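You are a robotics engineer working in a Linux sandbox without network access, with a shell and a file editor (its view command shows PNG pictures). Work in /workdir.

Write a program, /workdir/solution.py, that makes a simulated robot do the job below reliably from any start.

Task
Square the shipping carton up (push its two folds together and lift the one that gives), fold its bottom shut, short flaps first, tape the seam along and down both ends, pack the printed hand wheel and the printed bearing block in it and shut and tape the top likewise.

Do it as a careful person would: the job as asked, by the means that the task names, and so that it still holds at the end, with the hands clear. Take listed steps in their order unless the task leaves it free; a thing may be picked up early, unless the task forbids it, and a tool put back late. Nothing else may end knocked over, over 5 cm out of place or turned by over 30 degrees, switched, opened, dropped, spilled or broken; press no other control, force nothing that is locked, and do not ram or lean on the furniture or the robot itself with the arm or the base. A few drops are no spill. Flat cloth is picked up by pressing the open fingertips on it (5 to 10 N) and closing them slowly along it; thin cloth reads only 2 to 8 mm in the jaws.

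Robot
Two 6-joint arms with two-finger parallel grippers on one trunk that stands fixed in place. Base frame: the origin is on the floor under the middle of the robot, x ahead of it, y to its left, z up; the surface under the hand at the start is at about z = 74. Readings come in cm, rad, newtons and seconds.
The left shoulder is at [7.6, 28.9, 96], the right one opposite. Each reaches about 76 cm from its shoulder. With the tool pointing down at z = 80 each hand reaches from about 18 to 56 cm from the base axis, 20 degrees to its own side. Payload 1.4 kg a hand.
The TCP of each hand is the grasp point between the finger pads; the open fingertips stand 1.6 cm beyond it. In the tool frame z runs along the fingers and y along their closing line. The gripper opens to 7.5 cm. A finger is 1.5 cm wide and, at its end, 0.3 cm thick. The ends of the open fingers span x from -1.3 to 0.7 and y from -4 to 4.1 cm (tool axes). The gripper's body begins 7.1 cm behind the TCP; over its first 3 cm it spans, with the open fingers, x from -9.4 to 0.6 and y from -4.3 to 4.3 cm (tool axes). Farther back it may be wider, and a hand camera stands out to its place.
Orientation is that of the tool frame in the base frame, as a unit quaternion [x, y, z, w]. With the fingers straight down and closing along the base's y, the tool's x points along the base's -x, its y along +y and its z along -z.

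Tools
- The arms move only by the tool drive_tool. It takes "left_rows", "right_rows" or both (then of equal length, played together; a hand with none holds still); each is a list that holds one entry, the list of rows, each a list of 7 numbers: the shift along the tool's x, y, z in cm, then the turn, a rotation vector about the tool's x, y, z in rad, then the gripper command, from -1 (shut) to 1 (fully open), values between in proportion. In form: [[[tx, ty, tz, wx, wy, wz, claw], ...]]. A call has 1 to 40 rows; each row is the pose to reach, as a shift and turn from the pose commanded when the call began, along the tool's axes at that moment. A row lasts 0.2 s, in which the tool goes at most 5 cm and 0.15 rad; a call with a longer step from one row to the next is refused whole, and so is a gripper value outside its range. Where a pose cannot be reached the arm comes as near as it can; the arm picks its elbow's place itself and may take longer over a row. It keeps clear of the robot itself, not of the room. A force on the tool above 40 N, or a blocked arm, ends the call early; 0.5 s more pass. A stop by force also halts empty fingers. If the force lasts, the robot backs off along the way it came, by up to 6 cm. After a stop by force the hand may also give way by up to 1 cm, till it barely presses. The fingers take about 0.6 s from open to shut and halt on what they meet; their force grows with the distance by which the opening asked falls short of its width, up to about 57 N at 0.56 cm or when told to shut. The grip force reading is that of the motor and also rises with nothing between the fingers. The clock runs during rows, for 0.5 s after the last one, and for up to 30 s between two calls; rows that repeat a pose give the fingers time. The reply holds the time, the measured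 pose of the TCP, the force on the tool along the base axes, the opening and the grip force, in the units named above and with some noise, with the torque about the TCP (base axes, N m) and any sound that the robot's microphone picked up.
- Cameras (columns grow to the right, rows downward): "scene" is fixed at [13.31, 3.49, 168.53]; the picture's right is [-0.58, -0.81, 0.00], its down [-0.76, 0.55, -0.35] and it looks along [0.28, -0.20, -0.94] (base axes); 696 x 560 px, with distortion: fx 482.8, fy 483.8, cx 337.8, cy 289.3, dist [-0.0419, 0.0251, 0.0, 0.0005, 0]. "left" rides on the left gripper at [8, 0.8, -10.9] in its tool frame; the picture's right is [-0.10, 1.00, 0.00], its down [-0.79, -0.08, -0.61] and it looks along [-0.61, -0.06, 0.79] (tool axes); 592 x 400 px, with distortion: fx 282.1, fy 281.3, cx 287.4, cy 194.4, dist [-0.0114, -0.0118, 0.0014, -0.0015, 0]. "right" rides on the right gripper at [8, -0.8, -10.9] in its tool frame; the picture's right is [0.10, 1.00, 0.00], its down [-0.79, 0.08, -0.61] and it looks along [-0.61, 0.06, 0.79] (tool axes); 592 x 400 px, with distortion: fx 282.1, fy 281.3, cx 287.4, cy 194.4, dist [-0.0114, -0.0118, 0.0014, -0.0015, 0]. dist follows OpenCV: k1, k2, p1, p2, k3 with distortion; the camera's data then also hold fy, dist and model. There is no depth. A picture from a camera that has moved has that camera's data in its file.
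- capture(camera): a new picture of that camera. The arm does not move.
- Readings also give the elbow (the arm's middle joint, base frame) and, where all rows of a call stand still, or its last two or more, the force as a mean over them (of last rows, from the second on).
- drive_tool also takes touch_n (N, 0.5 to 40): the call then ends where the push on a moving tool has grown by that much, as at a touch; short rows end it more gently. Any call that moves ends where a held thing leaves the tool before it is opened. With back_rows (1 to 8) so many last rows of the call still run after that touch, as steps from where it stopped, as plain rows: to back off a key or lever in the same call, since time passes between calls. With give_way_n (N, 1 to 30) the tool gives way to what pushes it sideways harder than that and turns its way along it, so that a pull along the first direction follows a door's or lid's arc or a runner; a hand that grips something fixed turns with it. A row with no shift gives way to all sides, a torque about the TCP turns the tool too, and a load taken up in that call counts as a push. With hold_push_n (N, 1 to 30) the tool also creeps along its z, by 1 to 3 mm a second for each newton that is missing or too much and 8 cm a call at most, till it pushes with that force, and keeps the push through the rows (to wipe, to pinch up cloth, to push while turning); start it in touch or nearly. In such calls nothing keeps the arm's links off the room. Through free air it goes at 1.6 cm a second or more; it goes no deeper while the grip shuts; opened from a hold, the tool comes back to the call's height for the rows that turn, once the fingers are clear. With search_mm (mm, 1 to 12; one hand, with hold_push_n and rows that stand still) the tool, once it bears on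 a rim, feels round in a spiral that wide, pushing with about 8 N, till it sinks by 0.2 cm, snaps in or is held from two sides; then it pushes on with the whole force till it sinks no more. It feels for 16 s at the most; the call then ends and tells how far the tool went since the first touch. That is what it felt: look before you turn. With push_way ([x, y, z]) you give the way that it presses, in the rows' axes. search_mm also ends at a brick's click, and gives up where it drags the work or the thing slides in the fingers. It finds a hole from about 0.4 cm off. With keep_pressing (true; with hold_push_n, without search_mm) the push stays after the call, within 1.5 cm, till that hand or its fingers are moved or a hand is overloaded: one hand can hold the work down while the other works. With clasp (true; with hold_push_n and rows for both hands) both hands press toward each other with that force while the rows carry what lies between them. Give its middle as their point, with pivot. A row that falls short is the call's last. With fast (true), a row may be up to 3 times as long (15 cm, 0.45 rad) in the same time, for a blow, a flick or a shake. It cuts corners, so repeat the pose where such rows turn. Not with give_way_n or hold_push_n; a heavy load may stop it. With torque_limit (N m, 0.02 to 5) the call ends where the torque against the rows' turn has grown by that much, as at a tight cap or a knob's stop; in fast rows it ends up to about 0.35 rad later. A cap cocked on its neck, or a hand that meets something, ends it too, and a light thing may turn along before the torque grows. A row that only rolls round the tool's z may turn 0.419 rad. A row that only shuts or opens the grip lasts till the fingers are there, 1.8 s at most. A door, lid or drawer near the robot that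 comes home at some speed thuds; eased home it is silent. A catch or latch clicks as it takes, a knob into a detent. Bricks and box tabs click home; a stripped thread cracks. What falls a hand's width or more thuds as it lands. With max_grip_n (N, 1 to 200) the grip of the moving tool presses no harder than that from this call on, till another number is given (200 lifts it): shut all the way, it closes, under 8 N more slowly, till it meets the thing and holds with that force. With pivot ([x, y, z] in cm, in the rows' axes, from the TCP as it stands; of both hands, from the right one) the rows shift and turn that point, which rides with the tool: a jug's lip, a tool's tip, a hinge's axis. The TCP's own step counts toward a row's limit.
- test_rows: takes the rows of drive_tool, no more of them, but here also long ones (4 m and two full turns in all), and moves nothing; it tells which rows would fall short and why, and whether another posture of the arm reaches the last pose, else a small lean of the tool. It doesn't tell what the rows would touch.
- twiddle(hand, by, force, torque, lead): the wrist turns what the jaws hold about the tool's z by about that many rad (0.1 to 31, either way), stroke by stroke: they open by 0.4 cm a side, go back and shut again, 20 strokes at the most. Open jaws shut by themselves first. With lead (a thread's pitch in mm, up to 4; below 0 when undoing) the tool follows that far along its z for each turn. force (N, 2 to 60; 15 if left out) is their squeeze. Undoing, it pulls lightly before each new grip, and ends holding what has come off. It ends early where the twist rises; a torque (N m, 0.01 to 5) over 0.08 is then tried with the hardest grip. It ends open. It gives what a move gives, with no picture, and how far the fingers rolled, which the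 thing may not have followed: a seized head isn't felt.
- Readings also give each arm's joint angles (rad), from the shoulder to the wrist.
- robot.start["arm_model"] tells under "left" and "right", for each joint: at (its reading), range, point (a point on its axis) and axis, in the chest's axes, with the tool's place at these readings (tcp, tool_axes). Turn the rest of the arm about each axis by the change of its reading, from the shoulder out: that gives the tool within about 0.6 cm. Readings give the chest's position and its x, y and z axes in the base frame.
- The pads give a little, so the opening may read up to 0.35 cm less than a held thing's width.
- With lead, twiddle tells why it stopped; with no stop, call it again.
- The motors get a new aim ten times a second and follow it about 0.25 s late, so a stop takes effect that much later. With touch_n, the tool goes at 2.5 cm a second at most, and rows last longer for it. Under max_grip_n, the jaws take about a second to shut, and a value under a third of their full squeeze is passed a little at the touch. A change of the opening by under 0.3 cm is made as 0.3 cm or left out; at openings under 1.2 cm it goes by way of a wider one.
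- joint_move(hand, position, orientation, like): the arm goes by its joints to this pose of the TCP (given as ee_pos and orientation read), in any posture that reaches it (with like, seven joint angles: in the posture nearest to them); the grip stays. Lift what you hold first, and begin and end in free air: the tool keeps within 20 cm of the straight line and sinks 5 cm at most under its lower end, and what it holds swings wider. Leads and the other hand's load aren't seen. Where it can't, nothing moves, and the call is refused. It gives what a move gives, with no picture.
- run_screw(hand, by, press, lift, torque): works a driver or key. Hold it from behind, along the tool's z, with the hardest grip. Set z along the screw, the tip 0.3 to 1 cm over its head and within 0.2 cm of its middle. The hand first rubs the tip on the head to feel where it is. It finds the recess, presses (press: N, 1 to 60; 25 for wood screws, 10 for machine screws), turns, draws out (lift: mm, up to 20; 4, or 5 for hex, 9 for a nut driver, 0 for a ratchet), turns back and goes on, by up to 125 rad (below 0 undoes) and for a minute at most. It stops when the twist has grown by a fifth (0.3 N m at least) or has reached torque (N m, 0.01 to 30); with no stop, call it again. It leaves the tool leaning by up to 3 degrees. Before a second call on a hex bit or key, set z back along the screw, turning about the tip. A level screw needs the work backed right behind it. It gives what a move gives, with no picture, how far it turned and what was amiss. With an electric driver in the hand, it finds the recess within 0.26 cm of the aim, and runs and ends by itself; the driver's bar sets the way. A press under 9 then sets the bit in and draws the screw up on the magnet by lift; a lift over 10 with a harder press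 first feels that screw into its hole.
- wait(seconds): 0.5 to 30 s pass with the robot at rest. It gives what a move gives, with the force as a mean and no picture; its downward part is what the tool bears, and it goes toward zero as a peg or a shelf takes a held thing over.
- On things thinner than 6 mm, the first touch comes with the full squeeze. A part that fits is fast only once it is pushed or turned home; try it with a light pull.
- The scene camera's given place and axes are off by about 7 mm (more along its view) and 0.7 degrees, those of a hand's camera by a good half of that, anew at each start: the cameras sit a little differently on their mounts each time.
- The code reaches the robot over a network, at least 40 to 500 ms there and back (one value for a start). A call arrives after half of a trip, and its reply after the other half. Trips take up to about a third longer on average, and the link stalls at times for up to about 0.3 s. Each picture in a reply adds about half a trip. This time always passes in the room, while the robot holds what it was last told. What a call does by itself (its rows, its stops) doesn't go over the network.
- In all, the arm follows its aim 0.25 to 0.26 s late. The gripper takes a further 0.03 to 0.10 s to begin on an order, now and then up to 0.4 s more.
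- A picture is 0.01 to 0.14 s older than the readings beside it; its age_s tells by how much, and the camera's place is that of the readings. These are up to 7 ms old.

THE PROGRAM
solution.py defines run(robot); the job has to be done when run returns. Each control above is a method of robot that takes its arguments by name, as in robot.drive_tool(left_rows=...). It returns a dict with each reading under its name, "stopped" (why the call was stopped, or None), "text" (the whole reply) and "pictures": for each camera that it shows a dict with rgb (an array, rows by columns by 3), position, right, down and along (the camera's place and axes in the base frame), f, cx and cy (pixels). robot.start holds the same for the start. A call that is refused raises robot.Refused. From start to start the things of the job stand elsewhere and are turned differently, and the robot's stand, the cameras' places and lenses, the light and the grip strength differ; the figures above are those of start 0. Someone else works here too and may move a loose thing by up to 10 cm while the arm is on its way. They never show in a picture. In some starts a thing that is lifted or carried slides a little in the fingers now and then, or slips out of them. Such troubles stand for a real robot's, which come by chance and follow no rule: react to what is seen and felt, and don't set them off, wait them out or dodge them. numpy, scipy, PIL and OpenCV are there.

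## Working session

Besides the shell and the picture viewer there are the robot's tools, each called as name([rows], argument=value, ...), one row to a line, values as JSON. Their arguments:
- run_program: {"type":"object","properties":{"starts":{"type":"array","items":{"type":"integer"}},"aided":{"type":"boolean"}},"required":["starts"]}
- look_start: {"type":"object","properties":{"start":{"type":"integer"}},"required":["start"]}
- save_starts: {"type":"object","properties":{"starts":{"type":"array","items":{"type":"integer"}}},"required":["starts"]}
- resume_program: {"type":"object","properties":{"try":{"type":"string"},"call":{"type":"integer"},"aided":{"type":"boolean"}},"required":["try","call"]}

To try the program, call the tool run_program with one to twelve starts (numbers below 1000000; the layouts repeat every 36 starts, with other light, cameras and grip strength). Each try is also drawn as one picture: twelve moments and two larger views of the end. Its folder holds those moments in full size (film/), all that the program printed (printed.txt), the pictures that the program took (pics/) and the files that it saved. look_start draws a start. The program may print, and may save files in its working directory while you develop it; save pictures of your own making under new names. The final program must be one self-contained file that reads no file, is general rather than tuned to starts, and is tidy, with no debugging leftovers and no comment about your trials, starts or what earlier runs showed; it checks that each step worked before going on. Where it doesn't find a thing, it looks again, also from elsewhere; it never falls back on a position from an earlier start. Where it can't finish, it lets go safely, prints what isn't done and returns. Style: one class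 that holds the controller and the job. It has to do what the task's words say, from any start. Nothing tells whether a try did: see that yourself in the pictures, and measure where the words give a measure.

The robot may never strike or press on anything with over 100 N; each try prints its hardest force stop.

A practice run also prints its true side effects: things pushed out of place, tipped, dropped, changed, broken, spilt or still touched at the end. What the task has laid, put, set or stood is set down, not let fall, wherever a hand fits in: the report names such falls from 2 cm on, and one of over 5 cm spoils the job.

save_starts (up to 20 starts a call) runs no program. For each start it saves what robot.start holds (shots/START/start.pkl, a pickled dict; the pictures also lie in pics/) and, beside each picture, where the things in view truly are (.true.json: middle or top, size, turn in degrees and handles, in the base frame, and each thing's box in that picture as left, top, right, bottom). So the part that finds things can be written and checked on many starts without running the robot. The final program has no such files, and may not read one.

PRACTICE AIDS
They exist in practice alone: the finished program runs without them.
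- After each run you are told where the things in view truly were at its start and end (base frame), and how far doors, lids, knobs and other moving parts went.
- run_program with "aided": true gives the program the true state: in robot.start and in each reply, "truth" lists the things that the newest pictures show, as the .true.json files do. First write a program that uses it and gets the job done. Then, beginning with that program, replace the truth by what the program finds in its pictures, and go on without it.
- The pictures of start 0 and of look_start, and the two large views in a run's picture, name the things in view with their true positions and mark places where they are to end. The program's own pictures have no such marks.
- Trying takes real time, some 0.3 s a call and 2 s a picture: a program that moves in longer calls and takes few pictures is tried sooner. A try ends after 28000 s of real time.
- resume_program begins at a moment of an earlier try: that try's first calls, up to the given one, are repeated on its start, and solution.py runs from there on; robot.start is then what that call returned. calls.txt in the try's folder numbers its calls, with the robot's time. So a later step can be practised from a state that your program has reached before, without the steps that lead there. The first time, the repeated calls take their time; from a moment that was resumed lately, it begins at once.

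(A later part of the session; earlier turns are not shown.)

run_program(starts=[384,371,385,362,370], aided=true)

```text
start 384: the program ran to its end; ended at 236 s after 95 calls; force stops 0; side effects: none; picture: runs/137_start384/film.png
truly, at the start (base frame, cm): shipping carton middle [53.2, -15.5, 74.2], turned -90.0 degrees; printed hand wheel middle [51.7, 12.2, 75.5], turned -105.0 degrees; shipping carton inside top [49.0, -15.5, 81.8], turned -90.0 degrees; printed bearing block middle [68.2, -0.7, 75.7], turned 129.0 degrees; shipping carton front bottom flap middle [44.6, -15.5, 74.2], turned to 0.0 degrees (shut 90.0, open 0.0); shipping carton back bottom flap middle [44.6, -30.5, 75.1], turned to 0.0 degrees (shut 90.0, open 0.0); shipping carton left bottom flap middle [45.0, -12.5, 74.8], turned to 0.0 degrees (shut 90.0, open 0.0); shipping carton back wall middle [53.2, -30.5, 75.1], turned to 178.0 degrees (shut 90.0, open 0.0); shipping carton left wall middle [53.2, -12.5, 74.8], turned to 2.0 degrees (shut 90.0, open 0.0); shipping carton left top flap middle [61.4, -12.5, 74.8], turned to 0.0 degrees (shut 90.0, open 0.0); shipping carton front top flap middle [61.8, -15.5, 74.2], turned to 0.0 degrees (shut 90.0, open 0.0); shipping carton back top flap middle [61.8, -30.5, 75.1], turned to 0.0 degrees (shut 90.0, open 0.0)
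truly, at the end (base frame, cm): shipping carton middle [47.5, -7.1, 74.2], turned -93.0 degrees; printed hand wheel middle [50.5, 13.1, 75.5], turned -109.0 degrees; printed bearing block middle [42.9, 12.6, 75.7], turned 147.0 degrees; shipping carton left wall middle [47.8, -0.5, 80.8], turned to 57.2 degrees (shut 90.0, open 0.0); shipping carton left bottom flap middle [39.6, -0.1, 80.8], turned to 0.0 degrees (shut 90.0, open 0.0); shipping carton left top flap middle [56.1, -0.9, 80.8], turned to 0.0 degrees (shut 90.0, open 0.0); shipping carton right wall middle [46.8, -21.8, 80.6], turned to 57.2 degrees (shut 90.0, open 0.0); shipping carton front bottom flap middle [38.9, -6.7, 74.2], turned to 0.0 degrees (shut 90.0, open 0.0); shipping carton right top flap middle [55.1, -22.2, 80.6], turned to -0.0 degrees (shut 90.0, open 0.0); shipping carton right bottom flap middle [38.6, -21.4, 80.6], turned to -0.0 degrees (shut 90.0, open 0.0); shipping carton front top flap middle [56.2, -7.5, 74.2], turned to 0.0 degrees (shut 90.0, open 0.0); shipping carton back wall middle [47.1, -15.2, 87.2], turned to 122.8 degrees (shut 90.0, open 0.0); shipping carton back top flap middle [55.8, -15.6, 87.2], turned to 0.0 degrees (shut 90.0, open 0.0); shipping carton back bottom flap middle [38.5, -14.8, 87.2], turned to 0.0 degrees (shut 90.0, open 0.0); red tape gun middle [56.6, -54.1, 76.9], turned 10.0 degrees; carton leaflet middle [86.6, -25.0, 87.3], turned -90.0 degrees
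truly, parts that move: shipping carton front bottom flap turns from 90 (shut) to 0 (open) degrees: 0 at the start, 0 to 0 on the way, 0 at the end; shipping carton back bottom flap turns from 90 (shut) to 0 (open) degrees: 0 at the start, 0 to 0 on the way, 0 at the end; shipping carton left bottom flap turns from 90 (shut) to 0 (open) degrees: 0 at the start, 0 to 0 on the way, 0 at the end; shipping carton back wall turns from 90 (shut) to 0 (open) degrees: 178 at the start, 71.8 to 178 on the way, 122.8 at the end; shipping carton left wall turns from 90 (shut) to 0 (open) degrees: 2 at the start, 2 to 108.2 on the way, 57.2 at the end; shipping carton left top flap turns from 90 (shut) to 0 (open) degrees: 0 at the start, 0 to 0 on the way, 0 at the end; shipping carton front top flap turns from 90 (shut) to 0 (open) degrees: 0 at the start, 0 to 0 on the way, 0 at the end; shipping carton back top flap turns from 90 (shut) to 0 (open) degrees: 0 at the start, 0 to 0 on the way, 0 at the end
drag block [68.5 -0.4 75.7] -50 toward [98.5 -0.4 75.7] 1.5 call 25
T1 open the flat carton @27: the block is gone stage>drag>drag>see_close
grasp would be 1.0
drag block [68.5 -0.5 75.7] -50 toward [49.   2.  75.7] 8 call 31
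   now (array([68.5, -0.9, 75.7]), 129.0) [56, 30]
T2 open the flat carton @36: the block was out of reach open_up>make_room>clear_away>store
END stand the carton up calls 95 t 235 err [0.2 0.2]
Done: the carton is packed and taped.

start 371: the program ran to its end; ended at 269 s after 130 calls; force stops 0; side effects: none; picture: runs/137_start371/film.png
truly, at the start (base frame, cm): shipping carton middle [48.9, -16.6, 74.2], turned -58.0 degrees; printed hand wheel middle [44.5, 3.3, 75.5], turned -166.0 degrees; shipping carton inside top [45.4, -18.8, 81.8], turned -58.0 degrees; printed bearing block middle [67.0, 3.2, 75.7], turned -149.0 degrees; shipping carton left bottom flap middle [40.3, -18.4, 74.8], turned to 0.0 degrees (shut 90.0, open 0.0); shipping carton front bottom flap middle [41.6, -21.2, 74.2], turned to 0.0 degrees (shut 90.0, open 0.0); shipping carton left wall middle [47.3, -14.0, 74.8], turned to 2.0 degrees (shut 90.0, open 0.0); shipping carton back bottom flap middle [49.6, -33.8, 75.1], turned to 0.0 degrees (shut 90.0, open 0.0); shipping carton back wall middle [56.9, -29.2, 75.1], turned to 178.0 degrees (shut 90.0, open 0.0); shipping carton left top flap middle [54.3, -9.6, 74.8], turned to 0.0 degrees (shut 90.0, open 0.0); shipping carton front top flap middle [56.2, -12.0, 74.2], turned to 0.0 degrees (shut 90.0, open 0.0); shipping carton back top flap middle [64.2, -24.6, 75.1], turned to 0.0 degrees (shut 90.0, open 0.0)
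truly, at the end (base frame, cm): shipping carton middle [48.9, -16.6, 74.2], turned -58.0 degrees; printed hand wheel middle [44.5, 3.3, 75.5], turned -166.0 degrees; shipping carton inside top [45.4, -18.8, 81.8], turned -58.0 degrees; printed bearing block middle [77.0, 4.2, 75.7], turned -153.0 degrees; shipping carton back bottom flap middle [49.6, -33.8, 75.1], turned to 0.0 degrees (shut 90.0, open 0.0); shipping carton right bottom flap middle [51.5, -36.2, 74.4], turned to -0.0 degrees (shut 90.0, open 0.0); red tape gun middle [58.9, -56.9, 76.9], turned 31.0 degrees; shipping carton front bottom flap middle [41.6, -21.2, 74.2], turned to 0.0 degrees (shut 90.0, open 0.0); shipping carton back wall middle [56.9, -29.2, 75.1], turned to 178.0 degrees (shut 90.0, open 0.0); shipping carton left bottom flap middle [40.3, -18.4, 74.8], turned to 0.0 degrees (shut 90.0, open 0.0); stepper driver middle [51.5, -74.0, 75.1], turned 82.0 degrees; shipping carton left wall middle [47.3, -14.0, 74.8], turned to 2.0 degrees (shut 90.0, open 0.0); stepper driver middle [47.7, -79.5, 75.1], turned -90.0 degrees; stepper driver middle [58.9, -74.0, 75.1], turned -5.0 degrees; shipping carton back top flap middle [64.2, -24.6, 75.1], turned to 0.0 degrees (shut 90.0, open 0.0)
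truly, parts that move: shipping carton left bottom flap turns from 90 (shut) to 0 (open) degrees: 0 at the start, 0 to 0 on the way, 0 at the end; shipping carton front bottom flap turns from 90 (shut) to 0 (open) degrees: 0 at the start, 0 to 0 on the way, 0 at the end; shipping carton left wall turns from 90 (shut) to 0 (open) degrees: 2 at the start, 2 to 2 on the way, 2 at the end; shipping carton back bottom flap turns from 90 (shut) to 0 (open) degrees: 0 at the start, 0 to 0 on the way, 0 at the end; shipping carton back wall turns from 90 (shut) to 0 (open) degrees: 178 at the start, 178 to 178 on the way, 178 at the end; shipping carton left top flap turns from 90 (shut) to 0 (open) degrees: 0 at the start, 0 to 0 on the way, 0 at the end; shipping carton front top flap turns from 90 (shut) to 0 (open) degrees: 0 at the start, 0 to 0 on the way, 0 at the end; shipping carton back top flap turns from 90 (shut) to 0 (open) degrees: 0 at the start, 0 to 0 on the way, 0 at the end
 [37.8 -2.8 75.7] 8 call 55
   now (array([73.2,  3. , 75.7]), -146.0) [62, 30]
T5 open the flat carton @60: the block was out of reach open_up>make_room>clear_away>store
drag block [72.6  2.9 75.7] 35 toward [37.8 -2.8 75.7] 8 call 65
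   now (array([74.1,  3.4, 75.7]), -149.0) [62, 30]
T6 open the flat carton @70: the block was out of reach open_up>make_room>clear_away>store
drag block [73.5  3.3 75.7] 31 toward [37.8 -2.8 75.7] 8 call 75
   now (array([75.2,  3.8, 75.7]), -151.0) [62, 30]
T7 open the flat carton @80: the block was out of reach open_up>make_room>clear_away>store
drag block [74.5  3.7 75.7] 28 toward [37.8 -2.8 75.7] 8 call 85
   now (array([76.9,  4.5, 75.7]), -156.0) [62, 30]
T8 open the flat carton @90: the block was out of reach open_up>make_room>clear_away>store
drag block [76.3  4.4 75.7] 23 toward [37.8 -2.8 75.7] 8 call 95
   now (array([76.6,  4.2, 75.7]), -154.0) [62, 30]
T9 open the flat carton @100: the block was out of reach open_up>make_room>clear_away>store
drag block [76.   4.1 75.7] 26 toward [37.8 -2.8 75.7] 8 call 105
   now (array([77. ,  4.2, 75.7]), -153.0) [62, 30]
T10 open the flat carton @110: the block was out of reach open_up>make_room>clear_away>store
drag block [76.3  4.1 75.7] 27 toward [37.8 -2.8 75.7] 8 call 115
T11 open the flat carton @115: the block is out of reach open_up>make_room>clear_away>store>pick>drag
drag block [76.3  4.1 75.7] 27 toward [37.8 -2.8 75.7] 8 call 117
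T12 open the flat carton @117: the block is out of reach open_up>make_room>clear_away>store>pick>drag
drag block [76.4  4.1 75.7] 27 toward [37.8 -2.8 75.7] 8 call 119
T13 open the flat carton @119: the block is out of reach open_up>make_room>clear_away>store>pick>drag
drag block [76.4  4.1 75.7] 27 toward [37.8 -2.8 75.7] 8 call 121
T14 open the flat carton @121: the block is out of reach open_up>make_room>clear_away>store>pick>drag
drag block [76.3  4.1 75.7] 27 toward [37.8 -2.8 75.7] 8 call 123
T15 open the flat carton @123: the block is out of reach open_up>make_room>clear_away>store>pick>drag
drag block [76.3  4.1 75.7] 27 toward [37.8 -2.8 75.7] 8 call 125
T16 open the flat carton @125: the block is out of reach open_up>make_room>clear_away>store>pick>drag
drag block [76.3  4.1 75.7] 27 toward [37.8 -2.8 75.7] 8 call 127
T17 open the flat carton @127: the block is out of reach open_up>make_room>clear_away>store>pick>drag
Not done: could not open the flat carton nor do what comes after it. Last trouble: the block is out of reach

start 385: the program ran to its end; ended at 269 s after 117 calls; force stops 0; side effects: none; picture: runs/137_start385/film.png
truly, at the start (base frame, cm): shipping carton middle [42.5, -15.6, 74.2], turned -75.0 degrees; printed hand wheel middle [38.2, 5.2, 75.5], turned -135.0 degrees; shipping carton inside top [38.5, -16.7, 81.8], turned -75.0 degrees; printed bearing block middle [62.6, -6.3, 75.7], turned 27.0 degrees; shipping carton front bottom flap middle [34.2, -17.8, 74.2], turned to 0.0 degrees (shut 90.0, open 0.0); shipping carton left bottom flap middle [33.8, -14.8, 74.8], turned to 0.0 degrees (shut 90.0, open 0.0); shipping carton back bottom flap middle [38.1, -32.3, 75.1], turned to 0.0 degrees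 (shut 90.0, open 0.0); shipping carton left wall middle [41.7, -12.7, 74.8], turned to 2.0 degrees (shut 90.0, open 0.0); shipping carton back wall middle [46.4, -30.0, 75.1], turned to 178.0 degrees (shut 90.0, open 0.0); shipping carton left top flap middle [49.7, -10.5, 74.8], turned to 0.0 degrees (shut 90.0, open 0.0); shipping carton front top flap middle [50.9, -13.3, 74.2], turned to 0.0 degrees (shut 90.0, open 0.0); shipping carton back top flap middle [54.8, -27.8, 75.1], turned to 0.0 degrees (shut 90.0, open 0.0)
truly, at the end (base frame, cm): shipping carton middle [46.4, -8.2, 74.2], turned -92.0 degrees; printed hand wheel middle [40.9, 10.4, 75.5], turned -165.0 degrees; shipping carton inside top [42.2, -8.0, 81.8], turned -92.0 degrees; printed bearing block middle [55.4, 8.4, 75.7], turned 37.0 degrees; shipping carton left wall middle [46.6, -1.4, 80.9], turned to 59.1 degrees (shut 90.0, open 0.0); shipping carton left bottom flap middle [38.4, -1.1, 80.9], turned to 0.0 degrees (shut 90.0, open 0.0); shipping carton left top flap middle [54.9, -1.7, 80.9], turned to 0.0 degrees (shut 90.0, open 0.0); shipping carton front bottom flap middle [37.7, -7.9, 74.2], turned to 0.1 degrees (shut 90.0, open 0.0); shipping carton right bottom flap middle [37.6, -22.4, 80.7], turned to -0.0 degrees (shut 90.0, open 0.0); shipping carton front top flap middle [55.0, -8.5, 74.2], turned to 0.0 degrees (shut 90.0, open 0.0); shipping carton right wall middle [45.8, -22.7, 80.7], turned to 59.1 degrees (shut 90.0, open 0.0); shipping carton back bottom flap middle [37.4, -15.5, 87.4], turned to 0.0 degrees (shut 90.0, open 0.0); shipping carton back wall middle [46.1, -15.9, 87.4], turned to 120.9 degrees (shut 90.0, open 0.0); shipping carton right top flap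 middle [54.0, -23.0, 80.7], turned to -0.0 degrees (shut 90.0, open 0.0); shipping carton back top flap middle [54.7, -16.2, 87.4], turned to 0.0 degrees (shut 90.0, open 0.0); red tape gun middle [57.0, -54.4, 76.9], turned -2.0 degrees
truly, parts that move: shipping carton front bottom flap turns from 90 (shut) to 0 (open) degrees: 0 at the start, 0 to 0.1 on the way, 0.1 at the end; shipping carton left bottom flap turns from 90 (shut) to 0 (open) degrees: 0 at the start, 0 to 0 on the way, 0 at the end; shipping carton back bottom flap turns from 90 (shut) to 0 (open) degrees: 0 at the start, 0 to 0 on the way, 0 at the end; shipping carton left wall turns from 90 (shut) to 0 (open) degrees: 2 at the start, 2 to 110.4 on the way, 59.1 at the end; shipping carton back wall turns from 90 (shut) to 0 (open) degrees: 178 at the start, 69.6 to 178 on the way, 120.9 at the end; shipping carton left top flap turns from 90 (shut) to 0 (open) degrees: 0 at the start, 0 to 0 on the way, 0 at the end; shipping carton front top flap turns from 90 (shut) to 0 (open) degrees: 0 at the start, 0 to 0 on the way, 0 at the end; shipping carton back top flap turns from 90 (shut) to 0 (open) degrees: 0 at the start, 0 to 0 on the way, 0 at the end
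drag block [62.6 -6.5 75.7] 26 toward [92.6 -6.5 75.7] 9.21227877243009 call 25
   now (array([72.4, -6.2, 75.7]), 26.0) [0, 56]
grasp would be 0.58
drag block [72.5 -6.4 75.7] 26 toward [48.   3.2 75.7] 8 call 33
   now (array([72.5, -6. , 75.7]), 27.0) [0, 56]
T2 open the flat carton @38: the block was out of reach open_up>make_room>clear_away>store
T3 open the flat carton @48: stopped in row 7 (right hand): the held thing left the tool; the commanded  open_up>make_room>clear_away>store>set_down>travel
END stand the carton up calls 117 t 268 err [ 0.  -0.2]
Done: the carton is packed and taped.

start 362: the program ran to its end; ended at 292 s after 122 calls; force stops 0; side effects: none; picture: runs/137_start362/film.png
truly, at the start (base frame, cm): shipping carton middle [40.9, -0.9, 74.2], turned -79.0 degrees; printed hand wheel middle [60.6, 23.9, 75.5], turned 101.0 degrees; shipping carton inside top [36.7, -1.8, 81.8], turned -79.0 degrees; printed bearing block middle [36.4, 21.2, 75.7], turned 141.0 degrees; stepper driver middle [41.5, -54.0, 75.1], turned 82.0 degrees; stepper driver middle [37.7, -59.5, 75.1], turned -90.0 degrees; stepper driver middle [48.9, -54.0, 75.1], turned -5.0 degrees; stepper driver middle [45.2, -59.5, 75.1], turned -98.0 degrees; red tape gun middle [44.3, -34.9, 76.9], turned 5.0 degrees; shipping carton left wall middle [40.3, 2.0, 74.8], turned to 2.0 degrees (shut 90.0, open 0.0); shipping carton left bottom flap middle [32.2, 0.4, 74.8], turned to 0.0 degrees (shut 90.0, open 0.0); shipping carton left top flap middle [48.3, 3.7, 74.8], turned to 0.0 degrees (shut 90.0, open 0.0); shipping carton front bottom flap middle [32.4, -2.6, 74.2], turned to 0.0 degrees (shut 90.0, open 0.0); shipping carton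 right bottom flap middle [36.3, -20.2, 74.4], turned to -0.0 degrees (shut 90.0, open 0.0); fan mount middle [34.2, -76.0, 74.7], turned -90.0 degrees; shipping carton front top flap middle [49.3, 0.8, 74.2], turned to 0.0 degrees (shut 90.0, open 0.0)
truly, at the end (base frame, cm): shipping carton middle [42.4, 12.1, 74.2], turned -91.0 degrees; printed hand wheel middle [59.3, 25.0, 75.5], turned 143.0 degrees; shipping carton inside top [38.2, 12.2, 81.8], turned -91.0 degrees; printed bearing block middle [29.6, 26.2, 75.7], turned 169.0 degrees; shipping carton left wall middle [42.5, 18.7, 80.8], turned to 57.2 degrees (shut 90.0, open 0.0); shipping carton left bottom flap middle [34.3, 18.9, 80.8], turned to -0.0 degrees (shut 90.0, open 0.0); red tape gun middle [44.3, -34.9, 76.9], turned 5.0 degrees; shipping carton left top flap middle [50.7, 18.6, 80.8], turned to 0.0 degrees (shut 90.0, open 0.0); shipping carton front bottom flap middle [33.8, 12.3, 74.2], turned to 0.3 degrees (shut 90.0, open 0.0); shipping carton front top flap middle [51.0, 12.0, 74.2], turned to 0.1 degrees (shut 90.0, open 0.0); stepper driver middle [48.9, -54.0, 75.1], turned -5.0 degrees; stepper driver middle [41.5, -54.0, 75.1], turned 82.0 degrees; stepper driver middle [45.2, -59.5, 75.1], turned -98.0 degrees; stepper driver middle [52.7, -59.5, 75.1], turned 100.0 degrees; stepper driver middle [37.7, -59.5, 75.1], turned -90.0 degrees; shipping carton back wall middle [42.2, 4.0, 87.2], turned to 122.8 degrees (shut 90.0, open 0.0)
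truly, parts that move: shipping carton left wall turns from 90 (shut) to 0 (open) degrees: 2 at the start, 2 to 110.6 on the way, 57.2 at the end; shipping carton left bottom flap turns from 90 (shut) to 0 (open) degrees: 0 at the start, 0 to 0 on the way, -0 at the end; shipping carton left top flap turns from 90 (shut) to 0 (open) degrees: 0 at the start, 0 to 0 on the way, 0 at the end; shipping carton front bottom flap turns from 90 (shut) to 0 (open) degrees: 0 at the start, 0 to 0.3 on the way, 0.3 at the end; shipping carton right bottom flap turns from 90 (shut) to 0 (open) degrees: -0 at the start, -0 to -0 on the way, -0 at the end; shipping carton front top flap turns from 90 (shut) to 0 (open) degrees: 0 at the start, 0 to 0.1 on the way, 0.1 at the end; shipping carton back bottom flap turns from 90 (shut) to 0 (open) degrees: 0 at the start, 0 to 0 on the way, 0 at the end; shipping carton back wall turns from 90 (shut) to 0 (open) degrees: 178 at the start, 69.4 to 178 on the way, 122.8 at the end
drag wheel [59.7 23.5 75.5] 0 toward [89.7 23.5 75.5] 14.0 call 25
   now (array([73.4, 22.6, 75.5]), 96.0) [50, 0]
grasp would be 0.35
drag wheel [72.3 22.3 75.5] 0 toward [31.2 14.  75.5] 8 call 50
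   now (array([73.5, 22.6, 75.5]), 96.0) [56, 0]
T2 open the flat carton @55: the wheel was out of reach open_up>make_room>clear_away>store
END stand the carton up calls 122 t 291 err [-0.7 -0.2]
Done: the carton is packed and taped.

start 370: the program ran to its end; ended at 210 s after 96 calls; force stops 0; side effects: none; picture: runs/137_start370/film.png
truly, at the start (base frame, cm): shipping carton middle [53.2, -15.5, 74.2], turned -90.0 degrees; printed hand wheel middle [59.0, 1.0, 75.5], turned -139.0 degrees; shipping carton inside top [49.0, -15.5, 81.8], turned -90.0 degrees; printed bearing block middle [43.4, 11.3, 75.7], turned 150.0 degrees; shipping carton front bottom flap middle [44.6, -15.5, 74.2], turned to 0.0 degrees (shut 90.0, open 0.0); shipping carton left bottom flap middle [45.0, -12.5, 74.8], turned to 0.0 degrees (shut 90.0, open 0.0); shipping carton back bottom flap middle [44.6, -30.5, 75.1], turned to 0.0 degrees (shut 90.0, open 0.0); shipping carton left wall middle [53.2, -12.5, 74.8], turned to 2.0 degrees (shut 90.0, open 0.0); shipping carton back wall middle [53.2, -30.5, 75.1], turned to 178.0 degrees (shut 90.0, open 0.0); shipping carton left top flap middle [61.4, -12.5, 74.8], turned to 0.0 degrees (shut 90.0, open 0.0); shipping carton front top flap middle [61.8, -15.5, 74.2], turned to 0.0 degrees (shut 90.0, open 0.0)
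truly, at the end (base frame, cm): shipping carton middle [47.7, -8.2, 74.2], turned -92.0 degrees; printed hand wheel middle [55.6, 7.9, 75.5], turned -113.0 degrees; printed bearing block middle [43.4, 11.3, 75.7], turned 150.0 degrees; shipping carton left wall middle [47.9, -1.4, 80.9], turned to 59.0 degrees (shut 90.0, open 0.0); shipping carton left bottom flap middle [39.7, -1.1, 80.9], turned to 0.0 degrees (shut 90.0, open 0.0); shipping carton left top flap middle [56.2, -1.7, 80.9], turned to 0.0 degrees (shut 90.0, open 0.0); shipping carton front bottom flap middle [39.1, -7.9, 74.2], turned to 0.0 degrees (shut 90.0, open 0.0); shipping carton right bottom flap middle [38.9, -22.4, 80.7], turned to -0.0 degrees (shut 90.0, open 0.0); shipping carton front top flap middle [56.3, -8.5, 74.2], turned to 0.0 degrees (shut 90.0, open 0.0); shipping carton right wall middle [47.2, -22.7, 80.7], turned to 59.0 degrees (shut 90.0, open 0.0); shipping carton back bottom flap middle [38.8, -15.5, 87.4], turned to 0.0 degrees (shut 90.0, open 0.0); shipping carton back wall middle [47.4, -15.9, 87.4], turned to 121.0 degrees (shut 90.0, open 0.0); shipping carton right top flap middle [55.4, -23.0, 80.7], turned to -0.0 degrees (shut 90.0, open 0.0); shipping carton back top flap middle [56.0, -16.2, 87.4], turned to 0.0 degrees (shut 90.0, open 0.0); red tape gun middle [56.6, -54.1, 76.9], turned 10.0 degrees; stepper driver middle [51.5, -69.0, 75.1], turned 82.0 degrees
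truly, parts that move: shipping carton front bottom flap turns from 90 (shut) to 0 (open) degrees: 0 at the start, 0 to 0 on the way, 0 at the end; shipping carton left bottom flap turns from 90 (shut) to 0 (open) degrees: 0 at the start, 0 to 0 on the way, 0 at the end; shipping carton back bottom flap turns from 90 (shut) to 0 (open) degrees: 0 at the start, 0 to 0 on the way, 0 at the end; shipping carton left wall turns from 90 (shut) to 0 (open) degrees: 2 at the start, 2 to 110.1 on the way, 59 at the end; shipping carton back wall turns from 90 (shut) to 0 (open) degrees: 178 at the start, 69.9 to 178 on the way, 121 at the end; shipping carton left top flap turns from 90 (shut) to 0 (open) degrees: 0 at the start, 0 to 0 on the way, 0 at the end; shipping carton front top flap turns from 90 (shut) to 0 (open) degrees: 0 at the start, 0 to 0 on the way, 0 at the end; shipping carton back top flap turns from 90 (shut) to 0 (open) degrees: 0 at the start, 0 to 0 on the way, 0 at the end
drag wheel [58.6  1.2 75.5] 0 toward [88.6  1.2 75.5] 10.520487200373495 call 25
   now (array([60.1,  1.6, 75.5]), -138.0) [0, 56]
grasp would be 0.84
drag wheel [59.7  1.9 75.5] 0 toward [49.   1.5 75.5] 8 call 33
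   now (array([59.5,  1.8, 75.5]), -103.0) [40, 0]
T2 open the flat carton @38: the wheel was out of reach open_up>make_room>clear_away>store
END stand the carton up calls 96 t 209 err [-0.1  0.2]
Done: the carton is packed and taped.
```

```bash
cd /workdir; sed -n '33,39p' runs/137_start385/calls.txt | cut -c1-420; echo; sed -n '55,61p' runs/137_start371/calls.txt | cut -c1-420; ls runs/137_start385/pics | head -40; ls runs/137_start385; grep -n "^SIZE\|^TIP" src/1_geo.py; sed -n '/def follow/,/^    def [a-z_]*(self/p' src/2_ctrl.py; sed -n '/def see_close/,/^    def [a-z_]*(self/p' src/3_see.py
```

```text
33 75.0 s capture
34 79.1 s drive_tool
35 79.4 s capture
36 81.7 s drive_tool
37 86.9 s drive_tool
38 89.2 s drive_tool
39 91.0 s wait

55 113.2 s capture
56 117.2 s drive_tool
57 117.3 s capture
58 119.4 s drive_tool
59 124.4 s drive_tool
60 126.6 s drive_tool
61 128.2 s wait
000_left.json
000_left.png
000_right.json
000_right.png
000_scene.json
000_scene.png
002_scene.json
002_scene.png
006_left.json
006_left.png
010_left.json
010_left.png
014_left.json
014_left.png
019_right.json
019_right.png
023_right.json
023_right.png
027_right.json
027_right.png
028_scene.json
028_scene.png
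030_scene.json
030_scene.png
031_scene.json
031_scene.png
034_right.json
034_right.png
041_scene.json
041_scene.png
042_scene.json
042_scene.png
044_right.json
044_right.png
053_scene.json
053_scene.png
054_scene.json
054_scene.png
056_right.json
056_right.png
calls.txt
cap002_scene.pkl
cap005_left.pkl
cap008_left.pkl
cap011_left.pkl
cap015_right.pkl
cap018_right.pkl
cap021_right.pkl
cap022_scene.pkl
cap024_scene.pkl
cap025_scene.pkl
cap027_right.pkl
cap032_scene.pkl
cap033_scene.pkl
cap035_right.pkl
cap041_scene.pkl
cap042_scene.pkl
cap044_right.pkl
cap052_scene.pkl
cap053_scene.pkl
cap055_right.pkl
cap066_left.pkl
cap075_scene.pkl
cap079_scene.pkl
cap081_scene.pkl
cap117_scene.pkl
film
film.png
log.txt
pics
printed.txt
solution.py
state000.pkl
state025.pkl
state033.pkl
state038.pkl
state042.pkl
state048.pkl
state053.pkl
state079.pkl
state117.pkl
116:TIP, LENS = V(0, 0, 1.6), V(8, 0, -10.9)
262:SIZE = {"block": V(7.2, 2.8, 3.4), "wheel": V(5.1, 5.1, 3.0), "gun": V(30.7, 12.5, 5.8)}
    def follow(self, ways, speed=2.0, turn=0.11, hold=1, **options):
        """Moves the hands in step along straight lines. A way is a list of poses, each with an opening or without."""
        last = {hand: (*self.aim(hand), self.width[hand]) for hand in ways}
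        rows = {hand: [] for hand in ways}
        for stops in zip(*ways.values()):
            goal = {hand: (*stop, last[hand][2])[:3] for hand, stop in zip(ways, stops)}
            count = max(1, *[int(np.ceil(max(apart(last[hand], goal[hand]) / V(speed, turn)))) for hand in ways])
            for hand, share in product(ways, np.arange(1, count + 1) / count):
                width = last[hand][2] + share * (goal[hand][2] - last[hand][2])
                rows[hand].append((between(last[hand], goal[hand], share), width))
            last = goal
        self.play({hand: row + row[-1:] * hold for hand, row in rows.items()}, **options)

    def touch(self, hand, goal, lead=1.0):
    def see_close(self, hand, name):
        """Looks at a thing with the hand that is about to take it."""
        known = self.things.pop(name)
        thing = self.locate(self.capture(hand), name, known.centre, 0.15 if name == "gun" else 0.3)
        if thing is None:
            raise Trouble("the " + name + " is gone")
        turned = wrap(thing.yaw - known.yaw, 360 if name == "gun" else 180) * (name != "wheel")
        shift = thing.centre - known.centre
        off = np.linalg.norm(shift + (Rz(known.yaw + turned) - Rz(known.yaw)) @ GUN_GRIP * (name == "gun"))
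        if off > 2.5 or abs(turned) > 20:
            self.things[name], self.seen_close = thing, name
            raise Trouble("the " + name + " was moved")
        trust = np.interp(max(off, abs(turned) / 7), (1.2, 2.5), (0.35, 0.8))
        self.things[name] = Thing(known.centre + trust * shift, known.yaw + trust * turned)
        return self.things[name]

    def see_carton(self):
```

```bash
cd /workdir; sed -n '1,25p' runs/137_start371/log.txt | cut -c1-260; echo ...; grep -n "" runs/137_start385/log.txt | sed -n '1,60p' | cut -c1-240
```

```text
  # STEP 0 find the things call 0
[1] drive t=2.4 r9 [ 42.6 -50.9  98.2] F[0.3 0.  1.7] w7.5 
[2] captu t=None 
[3] drive t=9.3 l15 [36.1 -4.4 96.7] F[-0.9  1.  -0.8] w0.0 
        c=[ 53.  -23.   74.7] up=+b yaw=32 tilt=0 sh=2 fl=0 0 0 -|0 0 - -
[4] wait t=10.4 
        c=[ 53.  -23.   74.7] up=+b yaw=32 tilt=0 sh=2 fl=0 0 0 -|0 0 - -
[5] captu t=None 
        c=[ 53.  -23.   74.7] up=+b yaw=32 tilt=0 sh=2 fl=0 0 0 -|0 0 - -
  # SIGHT [0.6 0.2 1. ] [-1.7  2.   2.7] mis0.06
[6] drive t=14.1 l7 [ 26.6 -16.2  94.6] F[-1.5  4.5 -1. ] w0.0 
        c=[ 53.  -23.   74.7] up=+b yaw=32 tilt=0 sh=2 fl=0 0 0 -|0 0 - -
[7] wait t=15.2 
        c=[ 53.  -23.   74.7] up=+b yaw=32 tilt=0 sh=2 fl=0 0 0 -|0 0 - -
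[8] captu t=None 
        c=[ 53.  -23.   74.7] up=+b yaw=32 tilt=0 sh=2 fl=0 0 0 -|0 0 - -
  # SIGHT [ 0.3 -0.4  0.6] [0.5 0.9 0.1] mis0.02
[9] drive t=19.9 l12 [48.7  3.3 94.3] F[ 3.5 -2.6  0.8] w0.0 
        c=[ 53.  -22.9  74.7] up=+b yaw=32 tilt=0 sh=2 fl=0 0 0 -|0 0 0 -
[10] wait t=21.1 
        c=[ 53.  -22.9  74.7] up=+b yaw=32 tilt=0 sh=2 fl=0 0 0 -|0 0 0 -
[11] captu t=None 
        c=[ 53.  -22.9  74.7] up=+b yaw=32 tilt=0 sh=2 fl=0 0 0 -|0 0 0 -
  # SIGHT [0.6 0.  0.6] [ 0.5  0.5 -0.2] mis0.06
[12] drive t=27.1 l18 [30.4 48.2 96.9] F[3.4 2.6 2. ] w0.0 
...
1:  # STEP 0 find the things call 0
2:[1] drive t=2.5 r9 [ 42.4 -51.   98. ] F[-2.7  1.6 -1.2] w7.5 
3:[2] captu t=None 
4:[3] drive t=9.3 l14 [30.  -3.9 96.5] F[ 2.  -2.2  0.8] w0.0 
5:        c=[ 44.5 -22.9  74.7] up=+b yaw=15 tilt=0 sh=2 fl=0 0 0 -|0 0 0 -
6:[4] wait t=10.6 
7:        c=[ 44.5 -22.9  74.7] up=+b yaw=15 tilt=0 sh=2 fl=0 0 0 -|0 0 0 -
8:[5] captu t=None 
9:        c=[ 44.5 -22.9  74.7] up=+b yaw=15 tilt=0 sh=2 fl=0 0 0 -|0 0 - -
10:  # SIGHT [ 1.   1.8 -2. ] [2.6 2.  0.3] mis0.02
11:[6] drive t=14.6 l7 [ 22.5 -14.2  96.1] F[-0.8  5.2 -1.9] w0.0 
12:        c=[ 44.5 -22.8  74.7] up=+b yaw=15 tilt=1 sh=2 fl=0 0 0 -|- 0 0 -
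13:[7] wait t=15.8 
14:        c=[ 44.5 -22.8  74.7] up=+b yaw=15 tilt=1 sh=2 fl=0 0 0 -|- 0 0 -
15:[8] captu t=None 
16:        c=[ 44.5 -22.8  74.7] up=+b yaw=15 tilt=1 sh=2 fl=0 0 0 -|- 0 0 -
17:  # SIGHT [ 1.1 -0.1 -0.2] [-0.5  0.2  0.2] mis0.02
18:[9] drive t=21.0 l12 [44.   1.5 96. ] F[ 1.7 -0.9 -0.2] w0.0 
19:        c=[ 44.5 -22.9  74.7] up=+b yaw=15 tilt=0 sh=2 fl=0 0 0 -|0 0 - -
20:[10] wait t=22.3 
21:        c=[ 44.5 -22.9  74.7] up=+b yaw=15 tilt=0 sh=2 fl=0 0 0 -|0 0 - -
22:[11] captu t=None 
23:        c=[ 44.5 -22.9  74.7] up=+b yaw=15 tilt=0 sh=2 fl=0 0 0 -|0 0 0 -
24:  # SIGHT [ 0.8 -0.7  0.1] [-0.4  0.  -1. ] mis0.06
25:[12] drive t=28.7 l19 [30.6 47.2 97.1] F[1.2 2.2 0.4] w0.0 
26:        c=[ 44.5 -22.8  74.7] up=+b yaw=15 tilt=1 sh=2 fl=0 0 0 -|0 - 0 -
27:[13] drive t=32.1 r9 [ 33.2 -25.3  96.4] F[2.1 0.  0.5] w0.0 
28:        c=[ 44.5 -22.9  74.7] up=+b yaw=15 tilt=0 sh=2 fl=0 0 0 -|0 0 0 -
29:[14] wait t=33.3 
30:        c=[ 44.5 -22.9  74.7] up=+b yaw=15 tilt=0 sh=2 fl=0 0 0 -|0 0 0 -
31:[15] captu t=None 
32:        c=[ 44.5 -22.9  74.7] up=+b yaw=15 tilt=0 sh=2 fl=0 0 0 -|0 0 0 -
33:  # SIGHT [1.9 0.7 0.1] [-1.2 -3.8 -0.1] mis0.02
34:[16] drive t=37.8 r7 [ 31.5 -36.  102.1] F[-0.4  0.4 -1.8] w0.0 
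35:        c=[ 44.5 -22.9  74.7] up=+b yaw=15 tilt=0 sh=2 fl=0 0 0 -|0 0 0 -
36:[17] wait t=39.0 
37:        c=[ 44.5 -22.9  74.7] up=+b yaw=15 tilt=0 sh=2 fl=0 0 0 -|0 0 0 -
38:[18] captu t=None 
39:        c=[ 44.5 -22.9  74.7] up=+b yaw=15 tilt=0 sh=2 fl=0 0 0 -|0 0 0 -
40:  # SIGHT [ 0.5  0.3 -0.8] [-1.9 -0.6 -1. ] mis0.02
41:[19] drive t=44.3 r12 [ 22.1 -12.2  96.9] F[ 0.5 -1.   2.2] w0.0 
42:        c=[ 44.5 -22.9  74.7] up=+b yaw=15 tilt=0 sh=2 fl=0 0 0 -|0 0 0 -
43:[20] wait t=45.6 
44:        c=[ 44.5 -22.9  74.7] up=+b yaw=15 tilt=0 sh=2 fl=0 0 0 -|0 0 0 -
45:[21] captu t=None 
46:        c=[ 44.5 -22.9  74.7] up=+b yaw=15 tilt=0 sh=2 fl=0 0 0 -|0 0 0 -
47:  # SIGHT [1.1 0.7 0.2] [ 1.4 -0.3  0.3] mis0.02
48:[22] captu t=None 
49:        c=[ 44.5 -22.9  74.7] up=+b yaw=15 tilt=0 sh=2 fl=0 0 0 -|0 0 0 -
50:[23] drive t=51.0 r13 [ 41.7 -51.5  98.8] F[-1.6  0.5 -0.5] w0.0 
51:        c=[ 44.5 -22.8  74.7] up=+b yaw=15 tilt=0 sh=2 fl=0 0 0 -|- - 0 -
52:[24] captu t=None 
53:        c=[ 44.5 -22.8  74.7] up=+b yaw=15 tilt=0 sh=2 fl=0 0 0 -|- - 0 -
54:[25] captu t=None 
55:        c=[ 44.5 -22.8  74.7] up=+b yaw=15 tilt=0 sh=2 fl=0 0 0 -|- - 0 -
56:  # PLAN edge 29.5 side 14.75 leaflet [ 77.1 -17.3  74. ] 0 lens [3.2 2.1] slack [ 0.1 -0.6 -0.4 -2.3  0.3 -0.1] [-0.   0.3  0.1  3.  -1.7  0.1] st 42,-7,-25 47,1,-13
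57:  # STEP 1 open the flat carton call 25
58:[26] drive t=60.0 r15 [58.9 -7.4 84.2] F[-2.2 -1.5  1. ] w5.99 
59:        c=[ 44.5 -22.9  74.7] up=+b yaw=15 tilt=0 sh=2 fl=0 0 0 -|0 0 0 -
60:[27] captu t=None 
```

```bash
cd /workdir; for s in 385 371 384 362 370; do echo == $s; grep -E "^\[(2[6-9]|3[0-9]|5[0-9]|60)\] drive|STEP" runs/137_start$s/log.txt | cut -c1-110 | head -24; done
```

```text
== 385
  # STEP 0 find the things call 0
  # STEP 1 open the flat carton call 25
[26] drive t=60.0 r15 [58.9 -7.4 84.2] F[-2.2 -1.5  1. ] w5.99 
[28] drive t=62.7 r5 [58.9 -7.4 84.2] F[-0.7 -0.4  0.3] w0.0 
[29] drive t=68.2 r24 [70.8 -6.5 79.9] F[-4.8 -1.2  7.4] w0.0 
[30] drive t=70.2 r6 [70.4 -6.3 82.6] F[ 4.   1.6 -1.3] w0.0 
[31] drive t=73.6 r13 [ 46.4 -41.1  86.3] F[-4.6  0.5 -1. ] w0.0 
  # STEP 2 open the flat carton call 33
[34] drive t=79.1 r12 [68.7 -7.2 84. ] F[-0.9  0.7 -0.1] w5.99 
[36] drive t=81.7 r5 [68.7 -7.2 84.1] F[0.2 0.6 0.3] w0.0 
[37] drive t=86.9 r22 [61.2 -4.3 76.8] F[5.6 0.6 0.1] w0.0 
[38] drive t=89.2 r8 [63.2 -4.  82.5] F[ 2.7  1.5 -2.2] w0.0 
  # STEP 3 open the flat carton call 42
[50] drive t=116.8 r14 [ 46.3 -41.1  98.9] F[ 3.5 -1.4  0.8] w0.0 
  # STEP 4 open the flat carton call 53
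[54] drive t=123.6 r13 [63.1 -1.4 82.8] F[-7.1 -2.9  1.8] w7.5 
[56] drive t=126.0 r6 [65.8 -0.7 77.5] F[-4.1 -1.8  1.8] w7.5 
[57] drive t=130.1 r5 [65.6 -0.8 77.1] F[ 3.5  2.8 -1.2] w2.72 
[58] drive t=131.5 r3 [64.1 -1.1 79.7] F[ 4.4  3.1 -1.1] w2.72 
[59] drive t=134.3 r10 [53.2  8.7 80.1] F[ 1.5  0.1 -1.1] w2.72 
[60] drive t=135.8 r4 [54.2  9.6 77.4] F[-3.5 -1.8  1.7] w2.72 
  # STEP 5 open the flat carton call 79
== 371
  # STEP 0 find the things call 0
  # STEP 1 open the flat carton call 25
[26] drive t=57.0 l17 [63.   4.4 83. ] F[-2.3  1.9 -0.4] w5.96 
[28] drive t=59.3 l5 [63.   4.5 82.8] F[ 0.9 -1.2  1.1] w0.0 
[29] drive t=63.7 l19 [69.5  4.2 78.4] F[-5.   1.6  6.1] w0.0 
[30] drive t=65.5 l6 [69.4  3.9 81.1] F[-1.3  1.3 -1.5] w0.0 
[32] drive t=70.2 l16 [42.6 51.3 86. ] F[3.1 2.  0. ] w0.0 
  # STEP 2 open the flat carton call 33
[34] drive t=75.0 l16 [68.   4.5 82.8] F[-3.7  1.6  0.7] w5.96 
[36] drive t=77.2 l5 [68.   4.5 82.7] F[ 1.2 -1.2 -0.4] w0.0 
[37] drive t=82.2 l22 [60.3  2.5 75.7] F[ 4.4 -0.7  0.5] w0.0 
[38] drive t=84.5 l8 [62.5  2.1 81.3] F[ 3.2 -2.  -3.3] w0.0 
  # STEP 3 open the flat carton call 43
  # STEP 4 open the flat carton call 48
[52] drive t=108.4 l1 [69.5  3.9 82.3] F[-2.8  2.   1.3] w6.03 
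[53] drive t=110.0 l5 [67.5  4.8 85.6] F[ 3.  -1.3 -0.9] w6.03 
[54] drive t=113.1 l12 [46.4 19.1 85.9] F[ 2.2 -0.9 -1. ] w6.03 
  # STEP 5 open the flat carton call 55
[56] drive t=117.2 l12 [68.8  5.7 82.4] F[-3.3  1.2  1.5] w6.03 
[58] drive t=119.4 l5 [68.9  5.7 82.3] F[ 1.   0.  -1.1] w0.0 
[59] drive t=124.4 l22 [61.9  2.7 75.3] F[ 5.7 -0.8  1.6] w0.0 
[60] drive t=126.6 l8 [63.3  2.4 81.1] F[ 2.  -1.8 -1.3] w0.0 
  # STEP 6 open the flat carton call 65
  # STEP 7 open the flat carton call 75
== 384
  # STEP 0 find the things call 0
  # STEP 1 open the flat carton call 25
[26] drive t=66.5 r17 [65.  -1.9 83.3] F[-1.6  0.3 -0.3] w5.97 
[29] drive t=73.0 r14 [ 46.3 -41.   98.1] F[ 1.6 -1.   1. ] w5.97 
  # STEP 2 open the flat carton call 31
[32] drive t=80.2 l18 [64.1  0.7 85.1] F[-2.7  1.7  1.1] w6.02 
[34] drive t=83.2 l5 [64.1  0.7 85. ] F[-2.   0.9 -0.1] w0.0 
[35] drive t=88.7 l23 [57.3  4.4 77.4] F[ 3.9 -2.7  1. ] w0.0 
[36] drive t=91.2 l8 [59.4  3.4 83.4] F[ 0.  -1.1 -0.2] w0.0 
[38] drive t=94.3 l1 [59.4  3.5 83.3] F[-4.   2.5  1. ] w0.0 
[39] drive t=96.2 l5 [56.4  4.9 85.4] F[ 2.4 -1.9 -0.7] w0.0 
  # STEP 3 open the flat carton call 42
[50] drive t=123.3 l5 [39.7 12.5 78.3] F[-0.3 -0.1  1.4] w4.44 
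[51] drive t=124.8 l3 [37.5 13.3 83.7] F[ 0.9  0.  -2.3] w4.44 
[52] drive t=128.2 l8 [51.8 -8.6 81.6] F[ 2.  -2.  -0.5] w0.0 r8 [ 53.1 -37.8  81. ] F[-3.2  0.1 -0.1] w0.0 
[54] drive t=133.6 l17 [44.5 -2.6 77.6] F[ 3.5 -2.4  6.3] w0.0 r17 [ 46.8 -31.9  76.8] F[ 3.8 -1.3 13.3] w0.0 
[55] drive t=135.9 l7 [45.  -2.8 81.5] F[-0.5  0.9 -1.1] w0.0 r7 [ 46.1 -32.2  80.5] F[ 3.   1.  -2.2] w0.0 
[56] drive t=138.3 l7 [46.3 18.5 87.2] F[ 2.1 -0.3 -0.4] w0.0 r7 [ 46.4 -40.9  86.1] F[-0.9  0.1 -1.7] w0.0 
  # STEP 4 open the flat carton call 57
[58] drive t=142.1 l8 [46.9  3.1 81. ] F[-3.7  0.7  1. ] w0.0 r8 [ 46.7 -38.4  79.9] F[-1.6  2.1 -0.1] w0.0 
[60] drive t=145.7 l8 [46.8  3.2 78.1] F[-1.1  0.8  0.5] w0.0 
== 362
  # STEP 0 find the things call 0
  # STEP 1 open the flat carton call 25
[26] drive t=62.5 l12 [56.1 23.8 83.2] F[1.  0.  1.4] w5.98 
[28] drive t=65.2 l5 [56.1 23.8 83.1] F[-0.5 -0.5  0.8] w0.0 
[29] drive t=71.4 l27 [72.5 24.2 77.9] F[-5.9  0.2  3.3] w0.0 
[30] drive t=73.3 l5 [72.5 23.9 81. ] F[-6.4  0.6  0.1] w0.0 
[32] drive t=77.8 l9 [48.1 30.  85.8] F[ 6.4 -0.7  0.8] w0.0 
[34] drive t=81.6 l9 [ 28.6  16.7 101.9] F[ 2.4 -0.6  1.3] w7.46 
[38] drive t=87.0 l11 [30.2 48.5 97.1] F[-1.3 -0.9  0.4] w7.46 
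[39] drive t=91.4 r16 [ 28.3 -16.7 102.1] F[-0.9 -0.9 -0.6] w7.49 
  # STEP 2 open the flat carton call 50
[51] drive t=111.2 l15 [68.7 22.8 82.9] F[-1.   0.3  2. ] w5.95 
[53] drive t=113.9 l5 [68.5 22.7 82.6] F[-0.9 -0.5  0.6] w0.0 
[54] drive t=119.3 l23 [61.1 22.8 75.8] F[ 4.4 -0.3  0.5] w0.0 
[55] drive t=121.8 l8 [63.1 22.6 81.2] F[ 0.4  0.4 -1.1] w0.0 
[57] drive t=124.7 l1 [63.1 22.6 81.2] F[-1.6  0.8  1.3] w0.0 
[58] drive t=127.8 l11 [53.4 23.6 88. ] F[ 3.   0.4 -0.7] w0.0 
  # STEP 3 open the flat carton call 60
  # STEP 4 open the flat carton call 85
== 370
  # STEP 0 find the things call 0
  # STEP 1 open the flat carton call 25
[26] drive t=59.5 r19 [54.2 -0.2 84. ] F[ 1.   0.1 -0.1] w5.98 
[28] drive t=61.8 r5 [54.2 -0.2 84. ] F[-0.2  0.2  0.1] w0.0 
[29] drive t=67.4 r25 [66.9 -0.2 77.8] F[-5.  -2.4  1. ] w0.0 
[30] drive t=69.3 r6 [67.5  1.  82.4] F[-3.5 -1.1  0. ] w0.0 
[31] drive t=73.3 r17 [ 42.5 -52.1  86.2] F[ 3.1 -1.9 -0.2] w0.0 
  # STEP 2 open the flat carton call 33
[34] drive t=78.9 l16 [56.8  3.2 83.2] F[-1.8  0.7 -0.3] w6.02 
[36] drive t=81.2 l5 [56.8  3.2 83.2] F[ 0.8 -0.3  1.3] w0.0 
[37] drive t=86.0 l21 [47.4  3.3 75.9] F[ 3.9 -1.1 -0.3] w0.0 
[38] drive t=88.1 l7 [50.6  2.  81.4] F[-0.3 -0.4 -0.8] w0.0 
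  # STEP 3 open the flat carton call 43
[50] drive t=107.9 l4 [54.3  8.5 76.8] F[-0.9 -0.2  0.2] w5.07 
[51] drive t=109.7 l5 [54.3  8.6 76.7] F[-1.   0.2  0.9] w6.66 
[52] drive t=111.1 l4 [53.   9.1 82.6] F[ 3.4 -1.6 -1.6] w6.66 
[53] drive t=113.8 l6 [52.2 -7.7 80.6] F[-7.2  5.3  0.5] w0.0 r6 [ 52.9 -38.1  81.2] F[-1.3  1.1 -0.6] w0.0 
[55] drive t=118.5 l17 [45.5 -1.9 76.5] F[ 2.5 -4.   7. ] w0.0 r17 [ 46.9 -32.1  77.3] F[ 4.6 -3.2 12.2] w0.0 
[56] drive t=120.6 l7 [45.6 -1.8 80.4] F[-0.4 -0.1 -1.7] w0.0 r7 [ 46.  -32.1  81. ] F[ 1.  -0.1 -0.6] w0.0 
[57] drive t=122.7 l7 [46.4 18.9 86.2] F[ 1.5 -1.  -0.8] w0.0 r7 [ 46.6 -41.5  98.8] F[-0.4 -0.3 -1.9] w0.0 
  # STEP 4 open the flat carton call 58
[59] drive t=125.8 l8 [47.4  2.9 80. ] F[-6.3  2.7  0.2] w0.0 r8 [ 46.6 -39.7  80.4] F[-1.   0.5  0.7] w0.0 
```

```bash
cd /workdir; diff /tmp/src_134/5_tape.py src/5_tape.py; grep -n "def pick" -A8 /tmp/src_134/4_steps.py; diff <(cat /tmp/src_134/4_steps.py) src/4_steps.py | grep -v "^[<>]" | tr '\n' ' '
```

```text
65c65
<             return self.drag_gun(V(self.edge + 18, self.gun_home.centre[1] + 6, gun.centre[2]))
---
>             return self.drag("gun", ["right"], V(self.edge + 18, self.gun_home.centre[1] + 6, gun.centre[2]), 12)
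75,97d74
<     def drag_gun(self, toward):
<         """Where the gun's handle is out of reach: presses on its roll and slides it toward a place, past the carton."""
<         gun = self.things["gun"]
<         balls = thing_balls("gun", gun)
<         hub = balls[0, :3] + SIZE["gun"][2] / 2 * Z
< 
<         def presses(way, tilt):
<             stops = [(0, 5, 0 * Z), (0, 0.5, 0 * Z), (0, -0.3, -5 * Z), (1, -0.3, 3 * way - 5 * Z),
<                      (12, -0.3, 3 * way - 5 * Z), (12, 0.3, 0 * Z), (12, 5, 0 * Z)]
<             R = leaning(unit(hub - V(6, -30, hub[2])), tilt)
<             poses = [(*touching("right", hub + length * way + height * Z, R, force), 0)
<                      for length, height, force in stops]
<             swept = balls[:, :3] + V(4, 8, 12)[:, None, None] * way
<             room = (box_distance(swept, carton_box(self.carton)) - balls[:, 3]).min()
<             left = np.linalg.norm(gun.centre + 12 * way - toward)
<             return min(self.ease("right", poses, 0, ("gun", "arm")), room / 2) - left / 12 - tilt / 300, poses
<         _, poses = top_rated(presses(*choice) for choice in product(map(heading, range(0, 360, 15)), (15, 28, 40)))
<         self.give_room("right")
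<         self.travel({"right": poses[0]})
<         del self.things["gun"]
<         self.follow({"right": poses[1:-2]}, speed=1.2, hold=2)
<         self.follow({"right": poses[-2:]}, speed=1.2, hold=0)
< 
326a304,306
>         clear = "move the parts out of the carton's way"
>         if not self.cleared and self.tries[clear] < 3:
>             return clear, self.make_room_to_tip, 3
330c310
<                 return "pack the " + name, lambda: self.pack(name), 6
---
>                 return "pack the " + name, lambda: self.pack(name), 8
53:    def pick(self, name, then, most_tilt=50):
54-        """Takes a part. Gives the hand and how it holds the part."""
55-        grasp = self.best_grasp(name, then, most_tilt)[1]
56-        if grasp is None:
57-            raise Trouble("the " + name + " is out of reach")
58-        (hand, pose), planned = grasp, self.things[name]
59-        self.failed_grasps.append(grasp)
60-        self.give_room(hand)
61-        self.travel({hand: (*self.above(pose), 7.5)})
57c57,58 --- 72c73,76 --- 81a86,120 120c159 --- 124c163 --- 157c196,197 --- 159a200,204 224a270,273 230c279,286 --- 
```

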